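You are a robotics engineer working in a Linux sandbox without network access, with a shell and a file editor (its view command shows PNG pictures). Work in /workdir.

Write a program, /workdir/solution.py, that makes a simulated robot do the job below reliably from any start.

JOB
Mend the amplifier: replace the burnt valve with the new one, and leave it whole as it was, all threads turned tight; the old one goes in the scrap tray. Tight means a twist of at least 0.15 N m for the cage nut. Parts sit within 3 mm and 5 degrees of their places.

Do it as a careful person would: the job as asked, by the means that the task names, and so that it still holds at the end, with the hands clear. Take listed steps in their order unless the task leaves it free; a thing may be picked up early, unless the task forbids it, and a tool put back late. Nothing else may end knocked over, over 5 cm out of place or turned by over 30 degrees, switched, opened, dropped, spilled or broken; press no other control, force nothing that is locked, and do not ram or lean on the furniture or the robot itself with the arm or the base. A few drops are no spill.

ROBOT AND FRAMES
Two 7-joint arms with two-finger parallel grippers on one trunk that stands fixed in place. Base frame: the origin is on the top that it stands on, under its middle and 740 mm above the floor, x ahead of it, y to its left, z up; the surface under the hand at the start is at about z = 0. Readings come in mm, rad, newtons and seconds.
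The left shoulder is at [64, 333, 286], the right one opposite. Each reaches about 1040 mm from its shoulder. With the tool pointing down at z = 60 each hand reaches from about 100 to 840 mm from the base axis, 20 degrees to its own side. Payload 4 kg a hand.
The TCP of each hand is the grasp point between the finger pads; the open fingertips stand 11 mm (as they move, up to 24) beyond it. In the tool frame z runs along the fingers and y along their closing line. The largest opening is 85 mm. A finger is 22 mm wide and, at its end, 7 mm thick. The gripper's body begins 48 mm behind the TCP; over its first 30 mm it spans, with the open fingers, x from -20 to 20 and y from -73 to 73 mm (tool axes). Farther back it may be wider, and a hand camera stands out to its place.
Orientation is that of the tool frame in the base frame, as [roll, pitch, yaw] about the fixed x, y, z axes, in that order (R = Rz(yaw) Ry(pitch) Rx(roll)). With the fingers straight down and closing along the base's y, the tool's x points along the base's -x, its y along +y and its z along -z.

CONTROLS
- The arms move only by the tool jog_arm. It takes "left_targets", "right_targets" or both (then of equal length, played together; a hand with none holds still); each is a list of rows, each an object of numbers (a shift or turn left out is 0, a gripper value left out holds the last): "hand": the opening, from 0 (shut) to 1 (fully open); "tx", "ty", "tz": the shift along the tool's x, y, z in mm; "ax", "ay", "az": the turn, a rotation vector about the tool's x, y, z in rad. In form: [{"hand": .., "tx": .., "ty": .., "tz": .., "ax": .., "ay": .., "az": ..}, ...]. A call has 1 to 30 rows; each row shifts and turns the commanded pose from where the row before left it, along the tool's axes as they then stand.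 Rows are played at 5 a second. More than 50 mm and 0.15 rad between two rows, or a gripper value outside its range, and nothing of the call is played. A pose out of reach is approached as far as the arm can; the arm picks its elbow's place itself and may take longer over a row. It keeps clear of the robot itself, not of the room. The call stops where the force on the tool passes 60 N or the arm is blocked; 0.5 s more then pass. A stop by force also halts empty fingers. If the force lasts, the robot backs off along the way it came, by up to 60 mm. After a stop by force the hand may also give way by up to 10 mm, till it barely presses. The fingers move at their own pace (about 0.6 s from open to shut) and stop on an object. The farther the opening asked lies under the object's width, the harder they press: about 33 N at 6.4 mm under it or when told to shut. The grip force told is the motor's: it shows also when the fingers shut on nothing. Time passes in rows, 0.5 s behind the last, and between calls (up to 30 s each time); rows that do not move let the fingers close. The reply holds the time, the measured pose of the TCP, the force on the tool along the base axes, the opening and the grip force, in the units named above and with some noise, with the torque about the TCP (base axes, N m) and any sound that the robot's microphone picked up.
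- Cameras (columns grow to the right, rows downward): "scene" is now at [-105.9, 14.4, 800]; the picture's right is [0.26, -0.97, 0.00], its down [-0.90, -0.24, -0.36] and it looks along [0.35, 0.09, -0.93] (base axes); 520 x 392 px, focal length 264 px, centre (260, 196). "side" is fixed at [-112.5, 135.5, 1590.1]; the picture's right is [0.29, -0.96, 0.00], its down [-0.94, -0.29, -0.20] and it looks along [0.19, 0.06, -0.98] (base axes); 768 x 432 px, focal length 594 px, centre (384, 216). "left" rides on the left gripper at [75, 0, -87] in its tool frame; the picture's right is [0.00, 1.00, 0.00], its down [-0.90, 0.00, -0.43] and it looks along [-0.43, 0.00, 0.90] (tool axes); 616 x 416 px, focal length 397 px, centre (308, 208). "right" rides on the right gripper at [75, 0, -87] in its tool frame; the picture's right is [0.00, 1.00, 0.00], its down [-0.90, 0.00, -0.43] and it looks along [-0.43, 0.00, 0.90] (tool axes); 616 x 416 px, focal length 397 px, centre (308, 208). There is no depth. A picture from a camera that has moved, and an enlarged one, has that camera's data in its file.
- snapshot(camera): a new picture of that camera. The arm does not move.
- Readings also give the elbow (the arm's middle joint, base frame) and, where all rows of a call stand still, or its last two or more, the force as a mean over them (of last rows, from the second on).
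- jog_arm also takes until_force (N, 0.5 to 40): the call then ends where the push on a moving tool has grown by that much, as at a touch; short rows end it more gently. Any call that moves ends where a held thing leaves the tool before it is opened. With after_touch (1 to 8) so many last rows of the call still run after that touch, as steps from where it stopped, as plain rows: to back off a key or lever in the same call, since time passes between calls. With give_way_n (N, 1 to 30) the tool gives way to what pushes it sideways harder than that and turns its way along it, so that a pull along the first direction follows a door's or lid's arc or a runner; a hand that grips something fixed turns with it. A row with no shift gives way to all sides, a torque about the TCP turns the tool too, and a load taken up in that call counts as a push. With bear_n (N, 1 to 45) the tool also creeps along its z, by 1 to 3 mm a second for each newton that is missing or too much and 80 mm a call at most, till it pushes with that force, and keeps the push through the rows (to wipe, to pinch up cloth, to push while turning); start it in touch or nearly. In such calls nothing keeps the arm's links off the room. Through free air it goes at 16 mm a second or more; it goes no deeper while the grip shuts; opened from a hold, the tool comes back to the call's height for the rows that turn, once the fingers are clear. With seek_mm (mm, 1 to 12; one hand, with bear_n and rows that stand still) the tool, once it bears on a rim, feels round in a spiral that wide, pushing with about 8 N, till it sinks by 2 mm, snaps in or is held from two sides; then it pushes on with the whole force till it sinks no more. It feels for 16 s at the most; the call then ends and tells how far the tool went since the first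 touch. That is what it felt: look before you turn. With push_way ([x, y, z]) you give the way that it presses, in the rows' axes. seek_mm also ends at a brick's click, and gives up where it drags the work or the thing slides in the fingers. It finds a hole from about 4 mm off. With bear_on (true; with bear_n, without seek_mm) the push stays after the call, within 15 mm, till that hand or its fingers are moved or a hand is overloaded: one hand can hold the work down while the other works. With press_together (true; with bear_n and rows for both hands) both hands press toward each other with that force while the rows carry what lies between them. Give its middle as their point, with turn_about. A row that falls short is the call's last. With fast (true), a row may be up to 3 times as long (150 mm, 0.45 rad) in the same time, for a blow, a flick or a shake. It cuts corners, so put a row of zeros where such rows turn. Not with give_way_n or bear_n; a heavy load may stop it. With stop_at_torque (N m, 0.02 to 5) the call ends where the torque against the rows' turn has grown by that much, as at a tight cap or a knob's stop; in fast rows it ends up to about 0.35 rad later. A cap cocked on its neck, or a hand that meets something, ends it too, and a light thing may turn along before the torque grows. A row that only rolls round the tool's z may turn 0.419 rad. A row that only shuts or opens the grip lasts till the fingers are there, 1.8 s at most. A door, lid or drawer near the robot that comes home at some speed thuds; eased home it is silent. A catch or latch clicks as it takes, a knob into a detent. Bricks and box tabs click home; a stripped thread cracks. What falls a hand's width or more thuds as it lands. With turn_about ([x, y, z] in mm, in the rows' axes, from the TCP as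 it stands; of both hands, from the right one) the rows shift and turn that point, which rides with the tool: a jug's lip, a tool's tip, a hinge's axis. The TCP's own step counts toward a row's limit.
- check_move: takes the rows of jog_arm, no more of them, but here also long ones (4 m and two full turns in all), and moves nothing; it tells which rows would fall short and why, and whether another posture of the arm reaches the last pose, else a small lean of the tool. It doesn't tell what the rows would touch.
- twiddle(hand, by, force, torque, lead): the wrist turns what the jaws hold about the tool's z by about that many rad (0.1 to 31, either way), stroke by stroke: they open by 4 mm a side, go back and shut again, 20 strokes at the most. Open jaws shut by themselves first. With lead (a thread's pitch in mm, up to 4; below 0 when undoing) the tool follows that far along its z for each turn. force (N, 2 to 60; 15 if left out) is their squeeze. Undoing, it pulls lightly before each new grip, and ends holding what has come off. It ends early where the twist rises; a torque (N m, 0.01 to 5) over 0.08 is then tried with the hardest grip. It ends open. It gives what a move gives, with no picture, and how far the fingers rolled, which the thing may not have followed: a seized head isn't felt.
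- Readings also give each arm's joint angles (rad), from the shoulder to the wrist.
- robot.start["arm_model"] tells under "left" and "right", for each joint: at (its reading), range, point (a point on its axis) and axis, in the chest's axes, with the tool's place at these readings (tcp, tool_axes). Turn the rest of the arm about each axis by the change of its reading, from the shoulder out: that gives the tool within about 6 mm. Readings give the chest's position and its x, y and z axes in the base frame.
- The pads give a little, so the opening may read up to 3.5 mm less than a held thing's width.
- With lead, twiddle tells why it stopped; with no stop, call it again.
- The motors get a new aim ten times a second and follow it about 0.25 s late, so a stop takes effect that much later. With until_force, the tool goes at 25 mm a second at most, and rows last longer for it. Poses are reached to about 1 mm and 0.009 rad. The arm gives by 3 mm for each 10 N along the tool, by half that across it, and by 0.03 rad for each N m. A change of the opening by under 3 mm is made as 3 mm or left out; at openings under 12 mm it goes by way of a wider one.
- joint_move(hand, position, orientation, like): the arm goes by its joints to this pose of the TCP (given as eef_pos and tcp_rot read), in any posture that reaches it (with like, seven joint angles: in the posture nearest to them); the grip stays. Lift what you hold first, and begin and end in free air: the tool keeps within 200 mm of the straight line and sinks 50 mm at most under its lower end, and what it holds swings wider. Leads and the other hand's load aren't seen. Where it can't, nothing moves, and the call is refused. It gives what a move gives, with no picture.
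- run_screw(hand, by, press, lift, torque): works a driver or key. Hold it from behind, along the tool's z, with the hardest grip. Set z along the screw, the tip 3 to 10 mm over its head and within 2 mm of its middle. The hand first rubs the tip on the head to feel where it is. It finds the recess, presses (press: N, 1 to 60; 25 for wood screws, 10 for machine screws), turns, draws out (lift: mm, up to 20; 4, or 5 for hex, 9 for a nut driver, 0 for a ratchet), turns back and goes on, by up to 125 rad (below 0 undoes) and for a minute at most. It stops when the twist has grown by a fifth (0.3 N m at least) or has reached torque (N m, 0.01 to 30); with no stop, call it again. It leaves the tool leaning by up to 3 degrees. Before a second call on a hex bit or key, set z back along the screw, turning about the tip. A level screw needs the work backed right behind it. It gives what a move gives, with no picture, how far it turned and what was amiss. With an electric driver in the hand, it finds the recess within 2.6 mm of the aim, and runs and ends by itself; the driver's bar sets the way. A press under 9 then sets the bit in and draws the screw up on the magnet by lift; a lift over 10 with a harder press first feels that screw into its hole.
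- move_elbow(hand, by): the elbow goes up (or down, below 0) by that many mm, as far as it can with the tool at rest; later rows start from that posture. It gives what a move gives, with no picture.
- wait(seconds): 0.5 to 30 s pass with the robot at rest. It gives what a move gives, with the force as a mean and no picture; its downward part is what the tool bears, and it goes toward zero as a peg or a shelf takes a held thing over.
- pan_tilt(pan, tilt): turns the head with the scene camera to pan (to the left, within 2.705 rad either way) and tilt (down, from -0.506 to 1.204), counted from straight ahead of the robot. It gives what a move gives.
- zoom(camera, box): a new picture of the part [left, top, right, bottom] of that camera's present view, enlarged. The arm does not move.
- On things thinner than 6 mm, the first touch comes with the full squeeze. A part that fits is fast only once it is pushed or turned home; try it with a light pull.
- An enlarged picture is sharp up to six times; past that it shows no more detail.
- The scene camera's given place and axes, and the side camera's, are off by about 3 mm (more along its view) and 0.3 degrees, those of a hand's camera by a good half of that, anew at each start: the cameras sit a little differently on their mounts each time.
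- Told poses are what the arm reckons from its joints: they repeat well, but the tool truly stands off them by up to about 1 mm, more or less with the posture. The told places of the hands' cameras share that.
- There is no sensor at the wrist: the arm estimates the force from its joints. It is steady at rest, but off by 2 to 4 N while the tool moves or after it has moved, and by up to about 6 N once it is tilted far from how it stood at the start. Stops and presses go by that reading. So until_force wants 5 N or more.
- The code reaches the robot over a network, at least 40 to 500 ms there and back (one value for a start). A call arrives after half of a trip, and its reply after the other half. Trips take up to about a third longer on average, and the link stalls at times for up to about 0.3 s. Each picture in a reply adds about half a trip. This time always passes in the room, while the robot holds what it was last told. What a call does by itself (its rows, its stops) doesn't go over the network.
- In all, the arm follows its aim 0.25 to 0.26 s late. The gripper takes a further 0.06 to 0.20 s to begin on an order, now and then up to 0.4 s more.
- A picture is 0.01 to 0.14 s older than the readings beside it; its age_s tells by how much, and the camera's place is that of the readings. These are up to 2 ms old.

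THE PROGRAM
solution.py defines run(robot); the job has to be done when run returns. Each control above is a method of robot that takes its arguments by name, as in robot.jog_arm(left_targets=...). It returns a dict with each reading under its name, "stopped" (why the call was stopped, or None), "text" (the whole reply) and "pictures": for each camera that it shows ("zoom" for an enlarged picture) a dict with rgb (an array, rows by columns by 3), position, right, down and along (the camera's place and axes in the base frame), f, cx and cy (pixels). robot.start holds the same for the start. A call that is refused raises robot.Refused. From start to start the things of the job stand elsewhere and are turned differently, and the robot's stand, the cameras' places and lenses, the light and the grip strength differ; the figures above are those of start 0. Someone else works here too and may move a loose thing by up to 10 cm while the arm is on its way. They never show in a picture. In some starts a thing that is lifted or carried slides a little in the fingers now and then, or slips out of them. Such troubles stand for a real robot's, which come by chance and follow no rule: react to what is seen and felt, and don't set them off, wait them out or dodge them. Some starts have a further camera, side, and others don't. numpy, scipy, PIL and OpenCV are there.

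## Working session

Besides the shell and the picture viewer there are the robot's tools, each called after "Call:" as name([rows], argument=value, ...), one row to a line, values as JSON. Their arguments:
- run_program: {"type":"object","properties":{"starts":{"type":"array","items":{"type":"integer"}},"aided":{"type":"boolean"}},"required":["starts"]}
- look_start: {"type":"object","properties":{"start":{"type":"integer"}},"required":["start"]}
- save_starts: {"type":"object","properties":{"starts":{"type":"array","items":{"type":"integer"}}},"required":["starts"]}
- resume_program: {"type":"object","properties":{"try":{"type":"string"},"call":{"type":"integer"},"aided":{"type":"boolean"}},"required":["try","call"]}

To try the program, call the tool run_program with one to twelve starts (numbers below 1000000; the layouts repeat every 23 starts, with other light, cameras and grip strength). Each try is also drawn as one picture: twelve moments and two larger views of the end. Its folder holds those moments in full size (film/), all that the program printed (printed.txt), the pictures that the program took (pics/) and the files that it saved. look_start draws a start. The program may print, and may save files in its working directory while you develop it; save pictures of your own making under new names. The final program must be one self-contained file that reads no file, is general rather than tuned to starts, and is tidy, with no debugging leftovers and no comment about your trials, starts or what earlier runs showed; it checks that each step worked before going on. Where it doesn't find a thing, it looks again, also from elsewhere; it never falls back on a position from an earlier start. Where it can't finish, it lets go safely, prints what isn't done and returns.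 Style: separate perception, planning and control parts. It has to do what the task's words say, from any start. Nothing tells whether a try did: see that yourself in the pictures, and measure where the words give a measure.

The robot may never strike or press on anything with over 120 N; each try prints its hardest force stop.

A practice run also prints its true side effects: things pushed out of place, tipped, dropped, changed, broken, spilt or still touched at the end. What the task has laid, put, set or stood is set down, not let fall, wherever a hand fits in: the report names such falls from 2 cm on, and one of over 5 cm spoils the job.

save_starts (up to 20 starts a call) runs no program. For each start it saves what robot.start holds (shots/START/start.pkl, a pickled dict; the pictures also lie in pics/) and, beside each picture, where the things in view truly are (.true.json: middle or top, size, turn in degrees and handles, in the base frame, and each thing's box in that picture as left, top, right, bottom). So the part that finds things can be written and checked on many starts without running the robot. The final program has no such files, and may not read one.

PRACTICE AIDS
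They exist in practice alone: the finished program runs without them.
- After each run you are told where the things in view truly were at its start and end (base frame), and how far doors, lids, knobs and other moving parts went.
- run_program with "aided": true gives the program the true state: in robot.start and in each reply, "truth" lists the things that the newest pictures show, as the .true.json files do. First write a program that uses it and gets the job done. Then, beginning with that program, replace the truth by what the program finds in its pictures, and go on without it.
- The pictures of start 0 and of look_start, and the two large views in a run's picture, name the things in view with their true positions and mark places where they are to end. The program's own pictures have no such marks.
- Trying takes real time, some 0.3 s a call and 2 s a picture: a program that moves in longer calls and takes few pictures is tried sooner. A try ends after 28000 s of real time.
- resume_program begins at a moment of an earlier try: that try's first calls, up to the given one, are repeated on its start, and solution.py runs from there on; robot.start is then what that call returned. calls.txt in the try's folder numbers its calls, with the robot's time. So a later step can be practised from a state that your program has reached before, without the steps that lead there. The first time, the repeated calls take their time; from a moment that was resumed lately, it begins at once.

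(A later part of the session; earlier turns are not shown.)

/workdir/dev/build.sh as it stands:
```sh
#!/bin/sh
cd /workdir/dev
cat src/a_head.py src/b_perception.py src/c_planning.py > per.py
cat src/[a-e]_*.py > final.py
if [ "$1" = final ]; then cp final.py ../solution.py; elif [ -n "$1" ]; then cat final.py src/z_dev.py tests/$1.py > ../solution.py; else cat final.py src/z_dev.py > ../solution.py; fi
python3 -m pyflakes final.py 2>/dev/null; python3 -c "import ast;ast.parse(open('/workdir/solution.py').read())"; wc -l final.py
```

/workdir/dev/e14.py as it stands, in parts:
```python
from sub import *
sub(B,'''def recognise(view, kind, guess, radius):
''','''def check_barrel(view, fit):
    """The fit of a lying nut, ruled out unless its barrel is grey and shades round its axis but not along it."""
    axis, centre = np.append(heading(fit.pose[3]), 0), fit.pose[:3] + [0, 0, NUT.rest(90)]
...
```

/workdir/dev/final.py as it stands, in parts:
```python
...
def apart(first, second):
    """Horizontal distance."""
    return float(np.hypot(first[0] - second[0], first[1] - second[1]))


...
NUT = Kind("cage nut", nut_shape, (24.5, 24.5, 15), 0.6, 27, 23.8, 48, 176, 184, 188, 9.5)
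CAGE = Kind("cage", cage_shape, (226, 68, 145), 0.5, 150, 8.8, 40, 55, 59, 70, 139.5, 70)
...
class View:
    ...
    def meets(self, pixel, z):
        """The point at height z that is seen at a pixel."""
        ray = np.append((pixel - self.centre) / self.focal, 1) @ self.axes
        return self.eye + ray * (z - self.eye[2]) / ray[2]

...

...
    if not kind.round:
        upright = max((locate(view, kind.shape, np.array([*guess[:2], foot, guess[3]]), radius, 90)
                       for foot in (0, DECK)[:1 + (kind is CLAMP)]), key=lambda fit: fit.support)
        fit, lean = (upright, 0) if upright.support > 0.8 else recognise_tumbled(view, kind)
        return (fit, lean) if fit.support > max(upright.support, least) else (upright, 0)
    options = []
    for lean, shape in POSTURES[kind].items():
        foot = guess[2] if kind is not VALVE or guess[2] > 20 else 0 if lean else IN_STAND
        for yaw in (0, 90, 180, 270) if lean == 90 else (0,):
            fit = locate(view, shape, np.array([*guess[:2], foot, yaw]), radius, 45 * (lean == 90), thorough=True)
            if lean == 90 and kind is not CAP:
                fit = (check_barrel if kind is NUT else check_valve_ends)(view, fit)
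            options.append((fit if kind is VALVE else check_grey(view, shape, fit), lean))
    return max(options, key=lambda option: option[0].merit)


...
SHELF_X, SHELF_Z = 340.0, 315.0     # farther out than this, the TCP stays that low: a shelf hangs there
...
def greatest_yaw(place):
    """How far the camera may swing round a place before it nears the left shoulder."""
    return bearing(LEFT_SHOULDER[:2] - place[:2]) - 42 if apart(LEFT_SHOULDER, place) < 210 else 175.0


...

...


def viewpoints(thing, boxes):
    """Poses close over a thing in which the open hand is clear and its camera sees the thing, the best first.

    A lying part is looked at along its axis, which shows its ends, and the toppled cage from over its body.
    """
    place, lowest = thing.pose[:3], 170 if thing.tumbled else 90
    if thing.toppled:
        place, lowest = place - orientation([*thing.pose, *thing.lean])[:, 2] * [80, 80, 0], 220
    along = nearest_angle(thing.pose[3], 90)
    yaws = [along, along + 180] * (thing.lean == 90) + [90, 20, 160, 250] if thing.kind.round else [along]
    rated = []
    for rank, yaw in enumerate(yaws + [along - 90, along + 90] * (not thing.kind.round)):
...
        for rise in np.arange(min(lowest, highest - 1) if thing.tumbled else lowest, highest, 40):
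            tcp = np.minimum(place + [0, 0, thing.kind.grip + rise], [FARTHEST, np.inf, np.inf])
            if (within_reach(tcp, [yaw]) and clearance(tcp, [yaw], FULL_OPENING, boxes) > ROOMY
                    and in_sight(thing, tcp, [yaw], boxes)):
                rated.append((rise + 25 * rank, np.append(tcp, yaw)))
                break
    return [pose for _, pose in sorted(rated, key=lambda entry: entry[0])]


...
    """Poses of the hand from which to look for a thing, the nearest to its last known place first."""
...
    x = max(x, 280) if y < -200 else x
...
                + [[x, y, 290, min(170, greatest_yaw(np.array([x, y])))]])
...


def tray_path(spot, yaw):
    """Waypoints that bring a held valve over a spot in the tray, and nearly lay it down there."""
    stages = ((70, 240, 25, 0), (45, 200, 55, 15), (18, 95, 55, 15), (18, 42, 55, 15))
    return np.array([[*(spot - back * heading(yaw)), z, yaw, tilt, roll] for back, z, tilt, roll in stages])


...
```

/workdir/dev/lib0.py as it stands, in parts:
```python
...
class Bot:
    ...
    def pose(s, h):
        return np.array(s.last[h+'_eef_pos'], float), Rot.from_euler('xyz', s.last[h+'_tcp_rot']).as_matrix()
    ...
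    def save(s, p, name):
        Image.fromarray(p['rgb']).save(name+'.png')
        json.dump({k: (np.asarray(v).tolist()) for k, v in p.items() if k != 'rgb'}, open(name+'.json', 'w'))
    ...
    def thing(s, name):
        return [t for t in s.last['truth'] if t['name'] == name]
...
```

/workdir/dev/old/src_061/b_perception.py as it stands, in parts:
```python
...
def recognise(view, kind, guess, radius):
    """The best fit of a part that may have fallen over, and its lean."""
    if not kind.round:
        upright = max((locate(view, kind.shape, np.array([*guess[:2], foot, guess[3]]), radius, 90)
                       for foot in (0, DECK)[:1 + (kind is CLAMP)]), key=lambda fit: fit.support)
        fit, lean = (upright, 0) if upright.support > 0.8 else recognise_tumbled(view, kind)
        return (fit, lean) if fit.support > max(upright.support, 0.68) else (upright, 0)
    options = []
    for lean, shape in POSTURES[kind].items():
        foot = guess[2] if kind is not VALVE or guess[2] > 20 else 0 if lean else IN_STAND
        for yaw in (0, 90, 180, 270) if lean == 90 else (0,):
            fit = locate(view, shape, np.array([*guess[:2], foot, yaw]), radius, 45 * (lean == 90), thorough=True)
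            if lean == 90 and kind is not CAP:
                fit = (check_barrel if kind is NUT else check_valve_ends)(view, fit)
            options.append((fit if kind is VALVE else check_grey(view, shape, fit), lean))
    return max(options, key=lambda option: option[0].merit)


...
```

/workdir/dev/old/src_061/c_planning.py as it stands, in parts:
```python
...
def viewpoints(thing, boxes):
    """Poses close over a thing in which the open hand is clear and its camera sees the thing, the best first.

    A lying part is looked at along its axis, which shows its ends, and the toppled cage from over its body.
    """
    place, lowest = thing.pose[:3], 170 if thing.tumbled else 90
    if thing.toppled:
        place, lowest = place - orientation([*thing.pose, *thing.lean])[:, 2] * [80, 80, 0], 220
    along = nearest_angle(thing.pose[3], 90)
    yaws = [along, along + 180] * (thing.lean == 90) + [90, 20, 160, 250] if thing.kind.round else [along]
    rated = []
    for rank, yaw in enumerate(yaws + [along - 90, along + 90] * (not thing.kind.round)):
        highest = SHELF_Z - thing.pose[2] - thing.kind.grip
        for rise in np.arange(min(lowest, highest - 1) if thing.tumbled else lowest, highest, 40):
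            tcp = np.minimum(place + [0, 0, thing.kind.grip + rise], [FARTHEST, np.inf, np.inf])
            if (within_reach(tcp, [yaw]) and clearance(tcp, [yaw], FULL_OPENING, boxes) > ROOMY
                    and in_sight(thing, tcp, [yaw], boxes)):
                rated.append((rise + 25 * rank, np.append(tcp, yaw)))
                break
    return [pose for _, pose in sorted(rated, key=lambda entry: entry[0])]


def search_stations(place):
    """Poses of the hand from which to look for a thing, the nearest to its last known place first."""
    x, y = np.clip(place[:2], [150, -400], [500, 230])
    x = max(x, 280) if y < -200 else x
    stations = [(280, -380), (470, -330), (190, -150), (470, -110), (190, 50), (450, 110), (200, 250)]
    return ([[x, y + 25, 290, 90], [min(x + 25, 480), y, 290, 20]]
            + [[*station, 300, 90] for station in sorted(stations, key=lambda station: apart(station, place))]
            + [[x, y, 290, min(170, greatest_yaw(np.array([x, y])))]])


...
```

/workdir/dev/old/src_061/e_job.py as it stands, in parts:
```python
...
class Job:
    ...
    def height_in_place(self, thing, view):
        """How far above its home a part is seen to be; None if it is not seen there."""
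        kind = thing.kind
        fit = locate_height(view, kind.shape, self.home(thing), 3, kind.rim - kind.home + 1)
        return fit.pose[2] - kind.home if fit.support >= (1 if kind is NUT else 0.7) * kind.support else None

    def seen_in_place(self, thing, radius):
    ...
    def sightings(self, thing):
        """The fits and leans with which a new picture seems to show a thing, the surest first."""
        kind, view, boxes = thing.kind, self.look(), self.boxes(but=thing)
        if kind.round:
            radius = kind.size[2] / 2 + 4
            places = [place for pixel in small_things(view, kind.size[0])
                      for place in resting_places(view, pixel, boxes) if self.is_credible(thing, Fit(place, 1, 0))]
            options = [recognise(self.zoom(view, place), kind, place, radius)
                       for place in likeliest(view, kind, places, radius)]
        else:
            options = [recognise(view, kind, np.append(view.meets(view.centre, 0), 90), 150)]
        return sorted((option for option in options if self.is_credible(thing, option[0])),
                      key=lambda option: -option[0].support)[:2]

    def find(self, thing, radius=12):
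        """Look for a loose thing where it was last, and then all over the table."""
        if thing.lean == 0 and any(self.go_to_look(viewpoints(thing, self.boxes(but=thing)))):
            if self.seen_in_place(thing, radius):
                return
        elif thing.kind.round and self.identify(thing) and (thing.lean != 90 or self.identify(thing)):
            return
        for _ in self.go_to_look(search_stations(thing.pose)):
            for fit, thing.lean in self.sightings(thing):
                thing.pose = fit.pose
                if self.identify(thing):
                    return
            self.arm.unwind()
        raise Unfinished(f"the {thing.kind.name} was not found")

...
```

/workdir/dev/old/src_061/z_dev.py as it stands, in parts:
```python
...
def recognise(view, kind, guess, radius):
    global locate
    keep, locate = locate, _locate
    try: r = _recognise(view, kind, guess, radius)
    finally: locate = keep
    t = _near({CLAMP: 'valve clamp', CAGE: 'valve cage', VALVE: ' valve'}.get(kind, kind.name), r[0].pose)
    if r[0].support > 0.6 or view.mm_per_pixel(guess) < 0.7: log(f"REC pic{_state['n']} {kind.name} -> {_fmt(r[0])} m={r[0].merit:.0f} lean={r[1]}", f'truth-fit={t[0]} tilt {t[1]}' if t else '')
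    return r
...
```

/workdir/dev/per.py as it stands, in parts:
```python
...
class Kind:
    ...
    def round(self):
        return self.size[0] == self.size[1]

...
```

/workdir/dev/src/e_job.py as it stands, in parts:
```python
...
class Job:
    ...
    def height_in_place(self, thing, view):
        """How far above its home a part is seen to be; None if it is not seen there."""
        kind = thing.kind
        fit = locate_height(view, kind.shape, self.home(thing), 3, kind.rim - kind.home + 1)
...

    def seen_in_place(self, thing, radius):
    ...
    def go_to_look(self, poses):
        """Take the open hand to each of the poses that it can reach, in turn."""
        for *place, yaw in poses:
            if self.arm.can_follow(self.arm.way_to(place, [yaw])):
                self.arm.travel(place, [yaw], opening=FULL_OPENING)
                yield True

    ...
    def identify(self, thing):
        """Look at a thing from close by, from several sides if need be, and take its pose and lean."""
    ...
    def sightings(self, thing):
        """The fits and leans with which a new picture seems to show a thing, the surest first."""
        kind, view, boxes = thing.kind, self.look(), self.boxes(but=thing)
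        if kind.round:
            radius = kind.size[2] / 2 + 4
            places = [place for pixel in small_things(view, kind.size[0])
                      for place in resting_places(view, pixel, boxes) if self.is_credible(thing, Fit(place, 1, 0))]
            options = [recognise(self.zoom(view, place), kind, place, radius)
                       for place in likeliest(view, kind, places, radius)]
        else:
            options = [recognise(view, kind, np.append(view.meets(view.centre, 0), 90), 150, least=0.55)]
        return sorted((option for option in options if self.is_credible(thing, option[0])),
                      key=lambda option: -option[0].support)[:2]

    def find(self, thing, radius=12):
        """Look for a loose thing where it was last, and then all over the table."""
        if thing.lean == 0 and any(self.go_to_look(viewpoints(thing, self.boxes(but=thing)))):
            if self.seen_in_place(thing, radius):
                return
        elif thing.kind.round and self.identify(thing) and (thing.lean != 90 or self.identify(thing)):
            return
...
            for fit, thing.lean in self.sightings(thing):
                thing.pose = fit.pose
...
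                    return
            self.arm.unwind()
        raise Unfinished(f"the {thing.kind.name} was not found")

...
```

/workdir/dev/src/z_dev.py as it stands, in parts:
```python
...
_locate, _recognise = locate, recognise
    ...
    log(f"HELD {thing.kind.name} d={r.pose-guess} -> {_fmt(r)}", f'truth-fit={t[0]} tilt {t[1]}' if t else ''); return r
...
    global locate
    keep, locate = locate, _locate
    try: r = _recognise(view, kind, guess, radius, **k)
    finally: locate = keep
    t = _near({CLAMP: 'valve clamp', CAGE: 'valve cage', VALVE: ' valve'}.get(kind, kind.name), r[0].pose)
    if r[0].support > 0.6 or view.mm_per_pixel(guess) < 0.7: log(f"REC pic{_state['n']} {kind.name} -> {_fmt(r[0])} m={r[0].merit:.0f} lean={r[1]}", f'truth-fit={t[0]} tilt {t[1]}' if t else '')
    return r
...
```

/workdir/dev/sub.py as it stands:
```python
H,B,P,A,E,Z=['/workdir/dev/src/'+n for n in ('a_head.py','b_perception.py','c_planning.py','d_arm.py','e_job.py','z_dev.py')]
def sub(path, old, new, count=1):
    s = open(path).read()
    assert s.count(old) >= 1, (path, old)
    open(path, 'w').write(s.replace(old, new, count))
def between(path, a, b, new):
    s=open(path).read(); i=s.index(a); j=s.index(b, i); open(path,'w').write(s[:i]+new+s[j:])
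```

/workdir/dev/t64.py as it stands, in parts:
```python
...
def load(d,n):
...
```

```bash
cd /workdir/dev; grep -c "lift_loosely" src/d_arm.py src/e_job.py; python3 - <<'E'
from sub import *
sub(E,'''        return fit.pose[2] - kind.home if fit.support >= (1 if kind is NUT else 0.7) * kind.support else None
''','''        seen = fit.support >= {NUT: 1.0, CAGE: 1.1}.get(kind, 0.7) * kind.support
        return fit.pose[2] - kind.home if seen else None
''')
sub(B,'''def recognise(view, kind, guess, radius):
    """The best fit of a part that may have fallen over, and its lean."""
''','''def recognise(view, kind, guess, radius, least=0.68):
    """The best fit of a part that may have fallen over, and its lean. A tumbled one needs the `least` support."""
''')
sub(B,"max(upright.support, 0.68)","max(upright.support, least)")
sub(E,"np.append(view.meets(view.centre, 0), 90), 150)]","np.append(view.meets(view.centre, 0), 90), 150, least=0.55)]")
sub(E,'''        for _ in self.go_to_look(search_stations(thing.pose)):
            for fit, thing.lean in self.sightings(thing):
                thing.pose = fit.pose
                if self.identify(thing):
''','''        for _ in self.go_to_look(search_stations(thing)):
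            for fit, thing.lean in self.sightings(thing):
                thing.pose = fit.pose
                if self.identify(thing) or (thing.tumbled and fit.support > 0.82):
''')
sub(P,'''def viewpoints(thing, boxes):''','''def extra_height(thing, x):
    """How much higher than other parts the cage is looked at, as it may be perched on the amplifier."""
    return 70 * (thing.kind is CAGE and x <= SHELF_X)


def viewpoints(thing, boxes):''')
sub(P,"highest = SHELF_Z - thing.pose[2] - thing.kind.grip","highest = SHELF_Z + extra_height(thing, place[0]) - thing.pose[2] - thing.kind.grip")
between(P,'def search_stations(place):','def tray_path(spot','''def search_stations(thing):
    """Poses of the hand from which to look for a thing, the nearest to its last known place first."""
    x, y = np.clip(thing.pose[:2], [150, -400], [500, 230])
    x = max(x, 280) if y < -200 else x
    places = [(280, -380), (470, -330), (190, -150), (470, -110), (190, 50), (450, 110), (200, 250)]
    stations = ([[x, y + 25, 290, 90], [min(x + 25, 480), y, 290, 20]]
                + [[*place, 300, 90] for place in sorted(places, key=lambda place: apart(place, thing.pose))]
                + [[x, y, 290, min(170, greatest_yaw(np.array([x, y])))]])
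    return [[x, y, z + extra_height(thing, x), yaw] for x, y, z, yaw in stations]


''')
sub(Z,'def recognise(view, kind, guess, radius):','def recognise(view, kind, guess, radius, **k):')
sub(Z,'_recognise(view, kind, guess, radius)','_recognise(view, kind, guess, radius, **k)')
E
./build.sh cagedrop; awk 'length>120' final.py; grep -n "search_stations" final.py tests/*.py
```

```text
src/d_arm.py:1
src/e_job.py:1
1869 final.py
final.py:970:def search_stations(thing):
final.py:1404:        for _ in self.go_to_look(search_stations(thing)):
```

Call:
run_program(starts=[9,15,8,20,21,2,5,11,17], aided=true)

```text
start 9: the program ran to its end; ended at 741 s after 382 calls; force stops 0; side effects: none; picture: runs/064_start9/film.png
truly, at the start (base frame, mm): amplifier chassis middle [200.0, 134.0, 94.0], turned -91.0 degrees; valve cage middle [157.0, 135.0, 128.0], turned -91.0 degrees; new valve middle [338.0, -61.0, 55.0], turned 180.0 degrees; cage nut middle [159.0, 231.0, 184.0], turned -91.0 degrees; cage nut middle [155.0, 39.0, 184.0], turned -91.0 degrees; scrap tray top [53.0, -153.0, 2.0], turned -82.0 degrees; valve stand middle [338.0, -91.0, 11.0], turned -90.0 degrees
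truly, at the end (base frame, mm): amplifier chassis middle [200.0, 134.0, 94.0], turned -91.0 degrees; valve clamp middle [158.0, 135.0, 154.0], turned -91.0 degrees; valve cage middle [491.0, -30.0, 73.0], turned -90.0 degrees; good valve middle [158.0, 163.0, 102.0], turned -91.0 degrees; new valve middle [195.0, -56.0, 15.0], turned -10.0 degrees; clamp cap middle [158.0, 199.0, 155.0], turned -91.0 degrees; clamp cap middle [156.0, 71.0, 155.0], turned -91.0 degrees; cage nut middle [337.0, -225.0, 8.0], turned 91.0 degrees; cage nut middle [471.0, -245.0, 8.0], turned 17.0 degrees; burnt valve middle [157.0, 107.0, 102.0], turned -91.0 degrees; scrap tray top [53.0, -153.0, 2.0], turned -82.0 degrees; valve stand middle [338.0, -91.0, 11.0], turned -90.0 degrees; scrap tray middle [53.0, -153.0, 18.0], turned -82.0 degrees; amplifier leaflet middle [444.0, 459.0, 133.0], turned -81.0 degrees
drop [259.  85. 205.] [([205.0, 111.0, 169.0], 30)] ok 1
drop [387.  21. 136.] [([439.0, -4.0, 73.0], 0)] ok 2
drop [235.  96. 207.] [([169.0, 139.0, 136.0], 19)] ok 3
drop [209. 110. 206.] [([519.0, -100.0, 34.0], 90)] ok 4

start 15: the program ran to its end; ended at 635 s after 338 calls; force stops 0; side effects: none; picture: runs/064_start15/film.png
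truly, at the start (base frame, mm): amplifier chassis middle [204.0, 78.0, 94.0], turned -90.0 degrees; valve cage middle [161.0, 78.0, 128.0], turned -90.0 degrees; new valve middle [265.0, -171.0, 55.0], turned -162.0 degrees; cage nut middle [161.0, 174.0, 184.0], turned -90.0 degrees; cage nut middle [162.0, -18.0, 184.0], turned -90.0 degrees; scrap tray top [53.0, -171.0, 2.0], turned -89.0 degrees; valve stand middle [274.0, -200.0, 11.0], turned -72.0 degrees
truly, at the end (base frame, mm): amplifier chassis middle [204.0, 78.0, 94.0], turned -90.0 degrees; valve clamp middle [161.0, 77.0, 154.0], turned -89.0 degrees; valve cage middle [485.0, -30.0, 73.0], turned -90.0 degrees; good valve middle [161.0, 106.0, 102.0], turned -90.0 degrees; new valve middle [265.0, -171.0, 55.0], turned -162.0 degrees; clamp cap middle [161.0, 142.0, 155.0], turned -90.0 degrees; clamp cap middle [162.0, 14.0, 155.0], turned -90.0 degrees; cage nut middle [475.0, -317.0, 8.0], turned 127.0 degrees; cage nut middle [471.0, -247.0, 8.0], turned 19.0 degrees; burnt valve middle [162.0, 50.0, 102.0], turned -88.0 degrees; scrap tray top [53.0, -171.0, 2.0], turned -89.0 degrees; valve stand middle [274.0, -200.0, 11.0], turned -72.0 degrees; scrap tray middle [53.0, -171.0, 18.0], turned -89.0 degrees; amplifier leaflet middle [463.0, 466.0, 133.0], turned -90.0 degrees
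drop [458. -22.  40.] [([373.0, -11.0, 73.0], 0)] ok 1
drop [160.  77. 204.] [([173.0, 72.0, 136.0], 19)] ok 2
drop [431. -12.  54.] [([380.0, 7.0, 73.0], 0)] ok 3
drop [160.  78. 204.] [([210.0, 52.0, 169.0], 30)] ok 4

start 8: the program ran to its end; ended at 746 s after 402 calls; force stops 0; side effects: none; picture: runs/064_start8/film.png
truly, at the start (base frame, mm): amplifier chassis middle [182.0, 115.0, 94.0], turned -98.0 degrees; valve cage middle [139.0, 121.0, 128.0], turned -98.0 degrees; new valve middle [249.0, -175.0, 55.0], turned -175.0 degrees; cage nut middle [152.0, 217.0, 184.0], turned -98.0 degrees; cage nut middle [126.0, 26.0, 184.0], turned -98.0 degrees; scrap tray top [75.0, -175.0, 2.0], turned -98.0 degrees
truly, at the end (base frame, mm): amplifier chassis middle [182.0, 115.0, 94.0], turned -98.0 degrees; valve clamp middle [139.0, 121.0, 154.0], turned -97.0 degrees; valve cage middle [485.0, -27.0, 73.0], turned -90.0 degrees; good valve middle [143.0, 149.0, 102.0], turned -98.0 degrees; new valve middle [249.0, -175.0, 55.0], turned -175.0 degrees; clamp cap middle [148.0, 185.0, 155.0], turned -98.0 degrees; clamp cap middle [130.0, 58.0, 155.0], turned -98.0 degrees; cage nut middle [371.0, -198.0, 8.0], turned 89.0 degrees; cage nut middle [471.0, -244.0, 8.0], turned 18.0 degrees; burnt valve middle [135.0, 94.0, 102.0], turned -98.0 degrees; scrap tray top [75.0, -175.0, 2.0], turned -98.0 degrees; valve stand middle [251.0, -205.0, 11.0], turned -85.0 degrees; scrap tray middle [75.0, -175.0, 18.0], turned -98.0 degrees; amplifier leaflet middle [454.0, 482.0, 133.0], turned -84.0 degrees
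drop [273.  61. 165.] [([183.0, 74.0, 168.0], 30)] ok 1
drop [192.  97. 205.] [([382.0, 36.0, 34.0], 90)] ok 2
drop [432.  -6.  40.] [([379.0, 20.0, 73.0], 0)] ok 3
drop [245.  74. 180.] [([375.0, 93.0, 34.0], 90)] ok 4

start 20: the program ran to its end; ended at 1144 s after 499 calls; force stops 0; side effects: none; picture: runs/064_start20/film.png
truly, at the start (base frame, mm): amplifier chassis middle [177.0, 113.0, 94.0], turned -90.0 degrees; valve cage middle [134.0, 114.0, 128.0], turned -90.0 degrees; new valve middle [377.0, -50.0, 55.0], turned 149.0 degrees; cage nut middle [134.0, 210.0, 184.0], turned -90.0 degrees; cage nut middle [133.0, 18.0, 184.0], turned -90.0 degrees; scrap tray top [74.0, -174.0, 2.0], turned -94.0 degrees; valve stand middle [361.0, -76.0, 11.0], turned -121.0 degrees
truly, at the end (base frame, mm): amplifier chassis middle [177.0, 113.0, 94.0], turned -90.0 degrees; valve clamp middle [133.0, 113.0, 154.0], turned -90.0 degrees; valve cage middle [322.0, -90.0, 52.0], turned -111.0 degrees; good valve middle [134.0, 142.0, 102.0], turned -90.0 degrees; new valve middle [473.0, -3.0, 15.0], turned 82.0 degrees; clamp cap middle [134.0, 178.0, 155.0], turned -90.0 degrees; clamp cap middle [134.0, 50.0, 155.0], turned -90.0 degrees; cage nut middle [298.0, -193.0, 8.0], turned 89.0 degrees; cage nut middle [361.0, -233.0, 8.0], turned 68.0 degrees; burnt valve middle [134.0, 86.0, 102.0], turned -90.0 degrees; scrap tray top [74.0, -174.0, 2.0], turned -94.0 degrees; valve stand middle [398.0, -68.0, 11.0], turned -132.0 degrees; scrap tray middle [74.0, -174.0, 18.0], turned -94.0 degrees; amplifier leaflet middle [453.0, 528.0, 133.0], turned -90.0 degrees
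drop [180.  79. 205.] [([131.0, 112.0, 142.0], 7)] ok 1
drop [178.  77. 202.] [([189.0, 42.0, 161.0], 30)] ok 2
drop [ 397. -104.  114.] [([294.0, -102.0, 48.0], 109)] FAILED 3 the cage could not be picked up [([322.0, -90.0, 52.0], 116)]

start 21: the program ran to its end; ended at 706 s after 287 calls; force stops 0; side effects: none; picture: runs/064_start21/film.png
truly, at the start (base frame, mm): amplifier chassis middle [192.0, 120.0, 94.0], turned -73.0 degrees; valve cage middle [151.0, 107.0, 128.0], turned -73.0 degrees; new valve middle [179.0, -135.0, 55.0], turned -170.0 degrees; cage nut middle [123.0, 198.0, 184.0], turned -73.0 degrees; cage nut middle [180.0, 15.0, 184.0], turned -73.0 degrees; scrap tray top [61.0, -152.0, 2.0], turned -91.0 degrees; valve stand middle [184.0, -165.0, 11.0], turned -80.0 degrees
truly, at the end (base frame, mm): amplifier chassis middle [192.0, 120.0, 94.0], turned -73.0 degrees; valve clamp middle [152.0, 106.0, 154.0], turned -73.0 degrees; valve cage middle [197.0, -1.0, 152.0], turned -95.0 degrees; good valve middle [143.0, 134.0, 102.0], turned -73.0 degrees; new valve middle [179.0, -135.0, 55.0], turned -170.0 degrees; clamp cap middle [132.0, 168.0, 155.0], turned -73.0 degrees; cage nut middle [365.0, -198.0, 8.0], turned 128.0 degrees; cage nut middle [472.0, -244.0, 8.0], turned 20.0 degrees; burnt valve middle [160.0, 80.0, 102.0], turned -73.0 degrees; scrap tray top [61.0, -152.0, 2.0], turned -91.0 degrees; valve stand middle [184.0, -165.0, 11.0], turned -80.0 degrees; scrap tray middle [61.0, -152.0, 18.0], turned -91.0 degrees; amplifier leaflet middle [452.0, 480.0, 133.0], turned -94.0 degrees
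own slip ok 1
drop [281.  54. 205.] [([414.0, 38.0, 34.0], 90)] ok 2
drop [235.  73. 206.] [([197.0, -1.0, 152.0], 41)] FAILED 3 the cage was not found [([197.0, -1.0, 152.0], 41)]

start 2: the program ran to its end; ended at 696 s after 319 calls; force stops 0; side effects: none; picture: runs/064_start2/film.png
truly, at the start (base frame, mm): amplifier chassis middle [229.0, 157.0, 94.0], turned -97.0 degrees; valve cage middle [186.0, 162.0, 128.0], turned -97.0 degrees; new valve middle [313.0, -66.0, 55.0], turned 156.0 degrees; cage nut middle [197.0, 257.0, 184.0], turned -97.0 degrees; cage nut middle [175.0, 67.0, 184.0], turned -97.0 degrees; scrap tray top [137.0, -133.0, 2.0], turned -67.0 degrees; valve stand middle [301.0, -93.0, 11.0], turned -114.0 degrees
truly, at the end (base frame, mm): amplifier chassis middle [229.0, 157.0, 94.0], turned -97.0 degrees; valve clamp middle [186.0, 163.0, 154.0], turned -97.0 degrees; valve cage middle [425.0, -9.0, 44.0], turned -111.0 degrees; good valve middle [190.0, 190.0, 102.0], turned -97.0 degrees; new valve middle [281.0, -248.0, 15.0], turned -149.0 degrees; clamp cap middle [194.0, 226.0, 155.0], turned -97.0 degrees; cage nut middle [328.0, -225.0, 8.0], turned 90.0 degrees; cage nut middle [477.0, -244.0, 8.0], turned 18.0 degrees; burnt valve middle [183.0, 134.0, 102.0], turned -97.0 degrees; scrap tray top [137.0, -133.0, 2.0], turned -67.0 degrees; valve stand middle [301.0, -93.0, 11.0], turned -114.0 degrees; scrap tray middle [137.0, -133.0, 18.0], turned -67.0 degrees; amplifier leaflet middle [490.0, 528.0, 133.0], turned -91.0 degrees
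own slip ok 1
drop [186. 162. 205.] [([231.0, 109.0, 168.0], 30)] ok 2
drop [335.  66. 136.] [([425.0, -9.0, 44.0], 103)] FAILED 3 the cage was not found [([425.0, -9.0, 44.0], 103)]

start 5: the program ran to its end; ended at 766 s after 271 calls; force stops 0; side effects: none; picture: runs/064_start5/film.png
truly, at the start (base frame, mm): amplifier chassis middle [249.0, 149.0, 94.0], turned -102.0 degrees; valve cage middle [207.0, 158.0, 128.0], turned -102.0 degrees; new valve middle [260.0, -56.0, 55.0], turned -159.0 degrees; cage nut middle [227.0, 252.0, 184.0], turned -102.0 degrees; cage nut middle [187.0, 64.0, 184.0], turned -102.0 degrees; scrap tray top [72.0, -178.0, 2.0], turned -101.0 degrees; valve stand middle [270.0, -84.0, 11.0], turned -69.0 degrees; amplifier leaflet middle [500.0, 464.0, 133.0], turned -91.0 degrees
truly, at the end (base frame, mm): amplifier chassis middle [249.0, 149.0, 94.0], turned -102.0 degrees; valve clamp middle [207.0, 158.0, 154.0], turned -102.0 degrees; valve cage middle [381.0, 8.0, 47.0], turned -103.0 degrees; good valve middle [213.0, 186.0, 102.0], turned -102.0 degrees; new valve middle [260.0, -56.0, 55.0], turned -159.0 degrees; clamp cap middle [220.0, 221.0, 155.0], turned -102.0 degrees; cage nut middle [365.0, -199.0, 8.0], turned 55.0 degrees; cage nut middle [471.0, -244.0, 8.0], turned -16.0 degrees; burnt valve middle [201.0, 131.0, 102.0], turned -102.0 degrees; scrap tray top [72.0, -178.0, 2.0], turned -101.0 degrees; valve stand middle [270.0, -84.0, 11.0], turned -69.0 degrees; scrap tray middle [72.0, -178.0, 18.0], turned -101.0 degrees
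drop [438.   1.  99.] [([381.0, 8.0, 47.0], 79)] FAILED 1 the cage could not be picked up [([381.0, 8.0, 47.0], 79)]

start 11: the program ran to its end; ended at 483 s after 205 calls; force stops 0; side effects: none; picture: runs/064_start11/film.png
truly, at the start (base frame, mm): amplifier chassis middle [189.0, 136.0, 94.0], turned -92.0 degrees; valve cage middle [146.0, 138.0, 128.0], turned -92.0 degrees; new valve middle [266.0, -85.0, 55.0], turned 161.0 degrees; cage nut middle [149.0, 234.0, 184.0], turned -92.0 degrees; cage nut middle [143.0, 42.0, 184.0], turned -92.0 degrees; scrap tray top [66.0, -156.0, 2.0], turned -108.0 degrees; valve stand middle [256.0, -113.0, 11.0], turned -109.0 degrees
truly, at the end (base frame, mm): amplifier chassis middle [189.0, 136.0, 94.0], turned -92.0 degrees; valve cage middle [146.0, 138.0, 128.0], turned -92.0 degrees; new valve middle [266.0, -85.0, 55.0], turned 161.0 degrees; cage nut middle [208.0, 174.0, 67.0], turned 139.0 degrees; cage nut middle [470.0, -244.0, 8.0], turned 19.0 degrees; scrap tray top [66.0, -156.0, 2.0], turned -108.0 degrees; valve stand middle [256.0, -113.0, 11.0], turned -109.0 degrees; amplifier leaflet middle [408.0, 533.0, 133.0], turned -76.0 degrees; scrap tray middle [66.0, -156.0, 18.0], turned -108.0 degrees
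FAILED before the test the cage nut was not found

start 17: the program ran to its end; ended at 658 s after 350 calls; force stops 0; side effects: none; picture: runs/064_start17/film.png
truly, at the start (base frame, mm): amplifier chassis middle [209.0, 110.0, 94.0], turned -96.0 degrees; valve cage middle [167.0, 114.0, 128.0], turned -96.0 degrees; good valve middle [169.0, 142.0, 102.0], turned -96.0 degrees; new valve middle [263.0, -95.0, 55.0], turned 159.0 degrees; cage nut middle [176.0, 210.0, 184.0], turned -96.0 degrees; cage nut middle [157.0, 19.0, 184.0], turned -96.0 degrees; burnt valve middle [164.0, 86.0, 102.0], turned -96.0 degrees; scrap tray top [87.0, -180.0, 2.0], turned -93.0 degrees; valve stand middle [252.0, -123.0, 11.0], turned -111.0 degrees
truly, at the end (base frame, mm): amplifier chassis middle [209.0, 110.0, 94.0], turned -96.0 degrees; valve clamp middle [166.0, 114.0, 154.0], turned -96.0 degrees; valve cage middle [483.0, -31.0, 73.0], turned -90.0 degrees; good valve middle [169.0, 142.0, 102.0], turned -96.0 degrees; new valve middle [263.0, -95.0, 55.0], turned 159.0 degrees; clamp cap middle [173.0, 178.0, 155.0], turned -96.0 degrees; clamp cap middle [160.0, 50.0, 155.0], turned -96.0 degrees; cage nut middle [365.0, -200.0, 8.0], turned 91.0 degrees; cage nut middle [470.0, -243.0, 8.0], turned 19.0 degrees; burnt valve middle [164.0, 86.0, 102.0], turned -96.0 degrees; scrap tray top [87.0, -180.0, 2.0], turned -93.0 degrees; valve stand middle [252.0, -123.0, 11.0], turned -111.0 degrees; scrap tray middle [87.0, -180.0, 18.0], turned -93.0 degrees; amplifier leaflet middle [483.0, 493.0, 133.0], turned -90.0 degrees
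drop [406.   6.  95.] [([372.0, 17.0, 73.0], 0)] ok 1
drop [168. 114. 205.] [([264.0, 61.0, 188.0], 3)] ok 2
drop [405.   5.  95.] [([350.0, 28.0, 73.0], 0)] ok 3
drop [193. 102. 205.] [([211.0, 56.0, 167.0], 30)] ok 4
```

```bash
cd /workdir/dev; cp old/solution_061.py ../solution.py; for s in 5 20; do echo == $s; awk '/TEST drop/{buf=""} {buf=buf"\n"$0} END{print buf}' ../runs/064_start$s/log.txt | grep -E "REC|RET reach|take_hold|RAISE|until_force.*asked|until_force.*stopped" | cut -c1-175 | head -22; done; for s in 21 2; do echo == $s; awk '/TEST drop/{buf=""} {buf=buf"\n"$0} END{print buf}' ../runs/064_start$s/log.txt | grep -E "REC|CALL ident|RAISE|snapshot" | cut -c1-150 | head -12; done; echo == 11; grep -A400 "RAISE set_down Dropped" ../runs/064_start11/log.txt | grep -E "REC|CALL (ident|note|find)|RAISE|snapshot" | cut -c1-150 | head -24; grep -B3 "RAISE set_down Dropped" ../runs/064_start11/log.txt | cut -c1-220
```

```text
== 5
REC pic23 cage -> [ 316.6   24.1  -79.6 -103.1] s=0.93 m=82 lean=(0.010700196257040526, 78.99009007447299) truth-fit=[ 64.4 -16.1  79.6] tilt 79
REC pic24 cage -> [ 316.7   23.7  -81.1 -103.1] s=0.90 m=72 lean=(-0.02351341087611588, 79.83608419691213) truth-fit=[ 64.3 -15.7  81.1] tilt 79
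  #151 [409.2] jog_arm 16['until_force'] p=[318.4  27.2 120.6] F=[ 0.  -0.8  2.7] Mz=-0.1 w=85.1 g=0.6 q=[ 0.3  0.8 -0.9  1.7  0.5  1.   1.6] stopped in row 15 (right hand): t
RET reach_for Grasp[166.9  12.   70.   85.   -7.    0.    0.  -75.3] 
REC pic26 cage -> [316.1  23.6 -80.1  76.9] s=0.85 m=88 lean=(-0.22403691913682805, -79.17634790767026) truth-fit=[ 64.9 -15.6  80.1] tilt 79
  #164 [448.5] jog_arm 16['until_force'] p=[318.1  23.7 121.1] F=[-0.8 -0.5  0.9] Mz=-0.2 w=85.1 g=0.3 q=[ 0.5  0.6 -0.4  1.7  0.1  0.9 -1.1] stopped in row 15 (right hand): t
RET reach_for Grasp[-13.1 -12.   70.   85.   -7.    0.    0.  -76.1] 
REC pic28 cage -> [ 316.4   23.5  -80.  -103. ] s=0.99 m=84 lean=(-0.7192693797044865, 78.91502572441748) truth-fit=[ 64.6 -15.5  80. ] tilt 79
REC pic29 cage -> [ 316.6   23.4  -81.  -103.1] s=0.90 m=72 lean=(0.1083769640999428, 79.73789510424297) truth-fit=[ 64.4 -15.4  81. ] tilt 79
  #177 [491.9] jog_arm 16['until_force'] p=[316.7  23.6 122.1] F=[-0.1  0.1  2.3] Mz=0.01 w=85.1 g=0.9 q=[ 0.2  0.9 -1.1  1.7  0.6  1.1  1.5] stopped in row 15 (right hand): t
RET reach_for Grasp[166.9  12.   70.   85.   -7.    0.    0.  -90.3] 
REC pic30 cage -> [ 316.3   23.5  -80.6 -103. ] s=0.88 m=96 lean=(-0.012040994969332277, 79.34243570339537) truth-fit=[ 64.7 -15.5  80.6] tilt 79
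REC pic31 cage -> [ 316.4   23.4  -79.8 -103.1] s=0.93 m=92 lean=(0.2119054267570719, 79.07659611777622) truth-fit=[ 64.6 -15.4  79.8] tilt 79
  #190 [528.0] jog_arm 16['until_force'] p=[317.9  22.9 121.6] F=[-1.2 -0.2  1.3] Mz=-0.2 w=84.7 g=0.4 q=[ 0.5  0.6 -0.4  1.7  0.1  0.9 -1.2] stopped in row 15 (right hand): t
RET reach_for Grasp[-13.1 -12.   70.   85.   -7.    0.    0.  -91.1] 
REC pic33 cage -> [ 316.6   23.2  -79.4 -103. ] s=0.97 m=81 lean=(-0.29299335489074746, 78.89463804154907) truth-fit=[ 64.4 -15.2  79.4] tilt 79
REC pic34 cage -> [ 316.7   23.5  -80.5 -103.1] s=0.91 m=74 lean=(0.05650728410704806, 79.69148294545863) truth-fit=[ 64.3 -15.5  80.5] tilt 79
  #204 [570.9] jog_arm 16['until_force'] p=[318.4  23.6 121.1] F=[ 0.2 -0.9  2. ] Mz=-0.12 w=85.1 g=0.4 q=[ 0.2  0.9 -1.1  1.7  0.7  1.1  1.5] stopped in row 15 (right hand): 
RET reach_for Grasp[ 166.9   12.    70.    85.    -7.     0.     0.  -105.3] 
REC pic36 cage -> [ 316.8   24.1  -79.  -103.1] s=0.91 m=76 lean=(0.02387899056017569, 78.84747966864474) truth-fit=[ 64.2 -16.1  79. ] tilt 79
  #217 [606.6] jog_arm 16['until_force'] p=[318.1  25.  121.6] F=[-0.4  0.4  2. ] Mz=0.04 w=85.1 g=0.2 q=[ 0.5  0.6 -0.4  1.7  0.1  0.9 -1.2] stopped in row 15 (right hand): t
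RET reach_for Grasp[ -13.1  -12.    70.    85.    -7.     0.     0.  -106.1] 
== 20
REC pic58 cage -> [ 230.   -87.7 -102.6 -110.8] s=0.70 m=36 lean=(-0.05089378556712748, 86.70212818430512) truth-fit=[ 64.  -14.3  94.6] tilt 109
REC pic59 cage -> [ 225.6  -79.3 -118.4 -110.4] s=0.69 m=34 lean=(-0.9322016867058978, 95.98196331043759) truth-fit=[ 68.4 -22.7 110.4] tilt 109
RET reach_for Grasp[159.6  12.   70.   85.   -0.6   0.    0.  -36.5] 
  #343 [726.0] jog_arm 7['until_force'] p=[226.2 -79.8  40.2] F=[-1.1  0.6  4.1] Mz=-0.06 w=85.1 g=0.0 q=[ 0.4  0.6 -0.5  2.3  0.3  0.4  1.7] stopped in row 6 (right hand): th
  #344 [727.2] jog_arm 5['until_force'] p=[226.2 -79.8  40.2] F=[ 0.5 -0.3  1.6] Mz=-0.08 w=85.1 g=0.2 q=[ 0.4  0.6 -0.5  2.3  0.3  0.4  1.7] stopped in row 3 (right hand): th
REC pic60 cage -> [ 235.6  -79.6 -101.  -109.8] s=0.83 m=84 lean=(0.4903214095683419, 86.81267172906131) truth-fit=[ 59.4 -22.4  93. ] tilt 109
REC pic61 cage -> [ 227.   -80.8 -118.7 -109.8] s=0.72 m=40 lean=(-0.5526850102636125, 95.83693011495637) truth-fit=[ 68.  -21.2 110.7] tilt 109
RET reach_for Grasp[160.2  12.   70.   85.    0.8   0.    0.  -43.6] 
  #356 [763.3] jog_arm 6['until_force'] p=[227.1 -81.5  40.1] F=[-1.5 -0.8  2.8] Mz=-0.13 w=85.1 g=0.2 q=[ 0.3  0.7 -0.7  2.2  0.5  0.5  1.4] stopped in row 5 (right hand): th
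  #357 [764.5] jog_arm 5['until_force'] p=[227.9 -81.2  40. ] F=[-2.8 -0.8  2.6] Mz=-0.15 w=85.1 g=0.1 q=[ 0.3  0.7 -0.7  2.2  0.5  0.5  1.4] stopped in row 2 (right hand): th
REC pic62 cage -> [ 237.1  -81.  -101.5 -109.2] s=0.83 m=82 lean=(0.9308395435683512, 86.79029560393828) truth-fit=[ 59.9 -22.   93.5] tilt 109
REC pic63 cage -> [ 239.1  -71.8  -93.9 -109.5] s=0.69 m=34 lean=(0.07271832103547063, 96.21749489115122) truth-fit=[ 57.9 -31.2  85.9] tilt 109
RET reach_for Grasp[160.5   0.   70.   85.   -0.2   0.    0.  -29.2] 
  #374 [805.9] jog_arm 7['until_force'] p=[237.9 -70.8  75.6] F=[-1.4  0.8  2.1] Mz=-0.03 w=85.1 g=0.1 q=[ 0.3  0.7 -1.   2.2  0.9  0.7  0.9] stopped in row 3 (right hand): th
  #375 [807.1] jog_arm 9['until_force'] p=[238.2 -71.   75.7] F=[0.4 0.6 1.6] Mz=-0.04 w=85.1 g=0.5 q=[ 0.3  0.7 -1.   2.2  0.9  0.7  0.9] stopped in row 3 (right hand): the f
REC pic64 cage -> [ 236.6  -81.6 -101.5 -109.3] s=0.73 m=58 lean=(0.42413636207902206, 85.59063674030884) truth-fit=[ 60.4 -21.4  93.5] tilt 109
REC pic65 cage -> [ 229.   -82.6 -118.  -109.4] s=0.71 m=38 lean=(-0.5395661405474946, 96.30064927762947) truth-fit=[ 68.  -20.4 110. ] tilt 109
RET reach_for Grasp[160.6  12.   70.   85.    2.3   0.    0.  -19. ] 
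  #394 [856.3] jog_arm 6['until_force'] p=[229.4 -83.1  40.1] F=[-0.4 -0.5  4.2] Mz=-0.07 w=85.1 g=0.0 q=[ 0.3  0.7 -0.6  2.2  0.4  0.4  1.6] stopped in row 5 (right hand): th
  #395 [857.5] jog_arm 5['until_force'] p=[229.5 -83.   40.2] F=[0.1 1.2 4.2] Mz=-0.03 w=85.1 g=0.0 q=[ 0.3  0.7 -0.6  2.2  0.4  0.4  1.6] stopped in row 2 (right hand): the f
REC pic66 cage -> [ 238.5  -82.4 -101.6 -108.7] s=0.79 m=72 lean=(0.6928488332544086, 86.3874346763162) truth-fit=[ 60.5 -21.6  93.6] tilt 109
REC pic67 cage -> [ 230.4  -83.7 -118.6 -108.7] s=0.72 m=40 lean=(-0.335633765401717, 95.88210331616425) truth-fit=[ 68.6 -20.3 110.6] tilt 109
== 21
  #247 snapshot {'camera': 'right'} pic 45
REC pic45 cage -> [182.8 106.8  98.4 -62.9] s=0.67 m=30 lean=(2.93409666647534, -18.00602188840419) truth-fit=[  14.2 -107.8  -66.4] tilt 41
CALL identify (<cage [182.8 106.8  98.4 -62.9] lean=(2.93409666647534, -18.00602188840419)>)
  #250 snapshot {'camera': 'right'} pic 46
  #253 snapshot {'camera': 'right'} pic 47
  #256 snapshot {'camera': 'right'} pic 48
  #262 snapshot {'camera': 'right'} pic 49
  #265 snapshot {'camera': 'right'} pic 50
REC pic50 cage -> [157.   55.2 -54.3 -50.2] s=0.67 m=27 lean=(-5.09122155649111, 87.21116798781553) truth-fit=[ 40.  -56.2  86.3] tilt 41
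CALL identify (<cage [157.   55.2 -54.3 -50.2] lean=(-5.09122155649111, 87.21116798781553)>)
  #268 snapshot {'camera': 'right'} pic 51
REC pic51 cage -> [175.8  67.3   0.  113.8] s=0.73 m=42 lean=0 truth-fit=[ 21.2 -68.3  32. ] tilt 41
== 2
  #264 snapshot {'camera': 'right'} pic 50
  #267 snapshot {'camera': 'right'} pic 51
  #270 snapshot {'camera': 'right'} pic 52
REC pic52 cage -> [ 493.6  -39.  -111.7 -111.2] s=0.61 m=26 lean=(-0.3128953800556897, -90.72324969960935) truth-fit=[-68.6  30.  106.7] tilt 103
CALL identify (<cage [ 493.6  -39.  -111.7 -111.2] lean=(-0.3128953800556897, -90.72324969960935)>)
  #273 snapshot {'camera': 'right'} pic 53
  #276 snapshot {'camera': 'right'} pic 54
  #279 snapshot {'camera': 'right'} pic 55
  #282 snapshot {'camera': 'right'} pic 56
  #285 snapshot {'camera': 'right'} pic 57
CALL identify (<cage [ 468.1 -348.7    0.     0.2] lean=0>)
  #288 snapshot {'camera': 'right'} pic 58
== 11
RAISE set_down Dropped 
CALL note_drop (<cage nut [149.  234.4 184.3  88.3] lean=0>)
CALL find (<cage nut [203.4 126.   55.   88.4] lean=None>)
CALL identify (<cage nut [203.4 126.   55.   88.4] lean=None>)
  #108 snapshot {'camera': 'right'} pic 14
REC pic14 cage nut -> [224.6 125.4  55.    0. ] s=0.00 m=-inf lean=0 truth-fit=[-16.6  48.6  -5. ] tilt 90
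  #111 snapshot {'camera': 'right'} pic 15
  #114 snapshot {'camera': 'right'} pic 16
  #117 snapshot {'camera': 'right'} pic 17
REC pic17 cage nut -> [ 267.9 -111.3   22.     0. ] s=0.70 m=29 lean=0 truth-fit=[ 202.1 -132.7  -22. ] tilt 0
REC pic17 cage nut -> [210.1 175.6  55.   48.1] s=0.75 m=44 lean=90 truth-fit=[-2.1 -1.6 -5. ] tilt 90
REC pic17 cage nut -> [149.2 159.  176.    0. ] s=0.39 m=-16 lean=0 truth-fit=[  58.8   15.  -126. ] tilt 90
REC pic17 cage nut -> [143.9 129.3 176.    0. ] s=0.34 m=-22 lean=0 truth-fit=[  64.1   44.7 -126. ] tilt 90
REC pic18 cage nut -> [ 267.8 -109.1   22.     0. ] s=0.44 m=-9 lean=0 truth-fit=[ 202.2 -134.9  -22. ] tilt 0
REC pic19 cage nut -> [210.  176.5  55.   48.8] s=0.58 m=14 lean=90 truth-fit=[-2.  -2.5 -5. ] tilt 90
REC pic20 cage nut -> [251.8 105.2  55.   -0. ] s=0.61 m=16 lean=0 truth-fit=[-43.8  68.8  -5. ] tilt 90
CALL identify (<cage nut [251.8 105.2  55.   -0. ] lean=0>)
  #123 snapshot {'camera': 'right'} pic 21
REC pic21 cage nut -> [232.3 114.1  55.    0. ] s=0.47 m=-4 lean=0 truth-fit=[-24.3  59.9  -5. ] tilt 90
  #127 snapshot {'camera': 'right'} pic 22
REC pic22 cage nut -> [248.7 124.3  55.   -0. ] s=0.39 m=-16 lean=0 truth-fit=[-40.7  49.7  -5. ] tilt 90
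REC pic22 cage nut -> [238.3  99.4 122.    0. ] s=0.34 m=-22 lean=0 truth-fit=[-30.3  74.6 -72. ] tilt 90
  #130 snapshot {'camera': 'right'} pic 23
  #133 snapshot {'camera': 'right'} pic 24
CALL set_down (<cage nut [149.  234.4 184.3  88.3] lean=0>)
  #101 [290.5] jog_arm 23 p=[203.6 126.3 233.9] F=[ 0.5  1.6 -1. ] Mz=0.12 w=0.0 g=26.4 q=[ 0.6  0.9 -1.4  1.5  0.9  1.5 -0.4] stopped in row 6 (right hand): the held thing left the tool; the commanded pose is now the me
  #102 [291.7] wait 0['seconds'] p=[203.8 126.3 234. ] F=[ 0.1  1.1 -0.9] Mz=0.13 w=0.0 g=29.0 q=[ 0.6  0.9 -1.4  1.5  0.9  1.5 -0.4]  
RAISE set_down Dropped 
```

```bash
cd /workdir/dev; python3 - <<'E'
from t64 import *
tiles=[]
for row in (((5,23),(5,24),(11,17)),((21,45),(21,46),(21,49)),((2,50),(2,52),(20,58))):
    r=[]
    for s,n in row:
        v,j=load(f'/workdir/runs/064_start{s}',n); im=j['rgb'].copy()
        cv2.putText(im,f'{s} pic{n} {np.round(j["tcp"])}',(4,14),0,0.5,(255,0,0),1); r.append(cv2.resize(im,(616,416)))
    tiles.append(np.hstack(r))
Image.fromarray(np.vstack(tiles)).save('v74.png')
E
```

```text
(no output)
```

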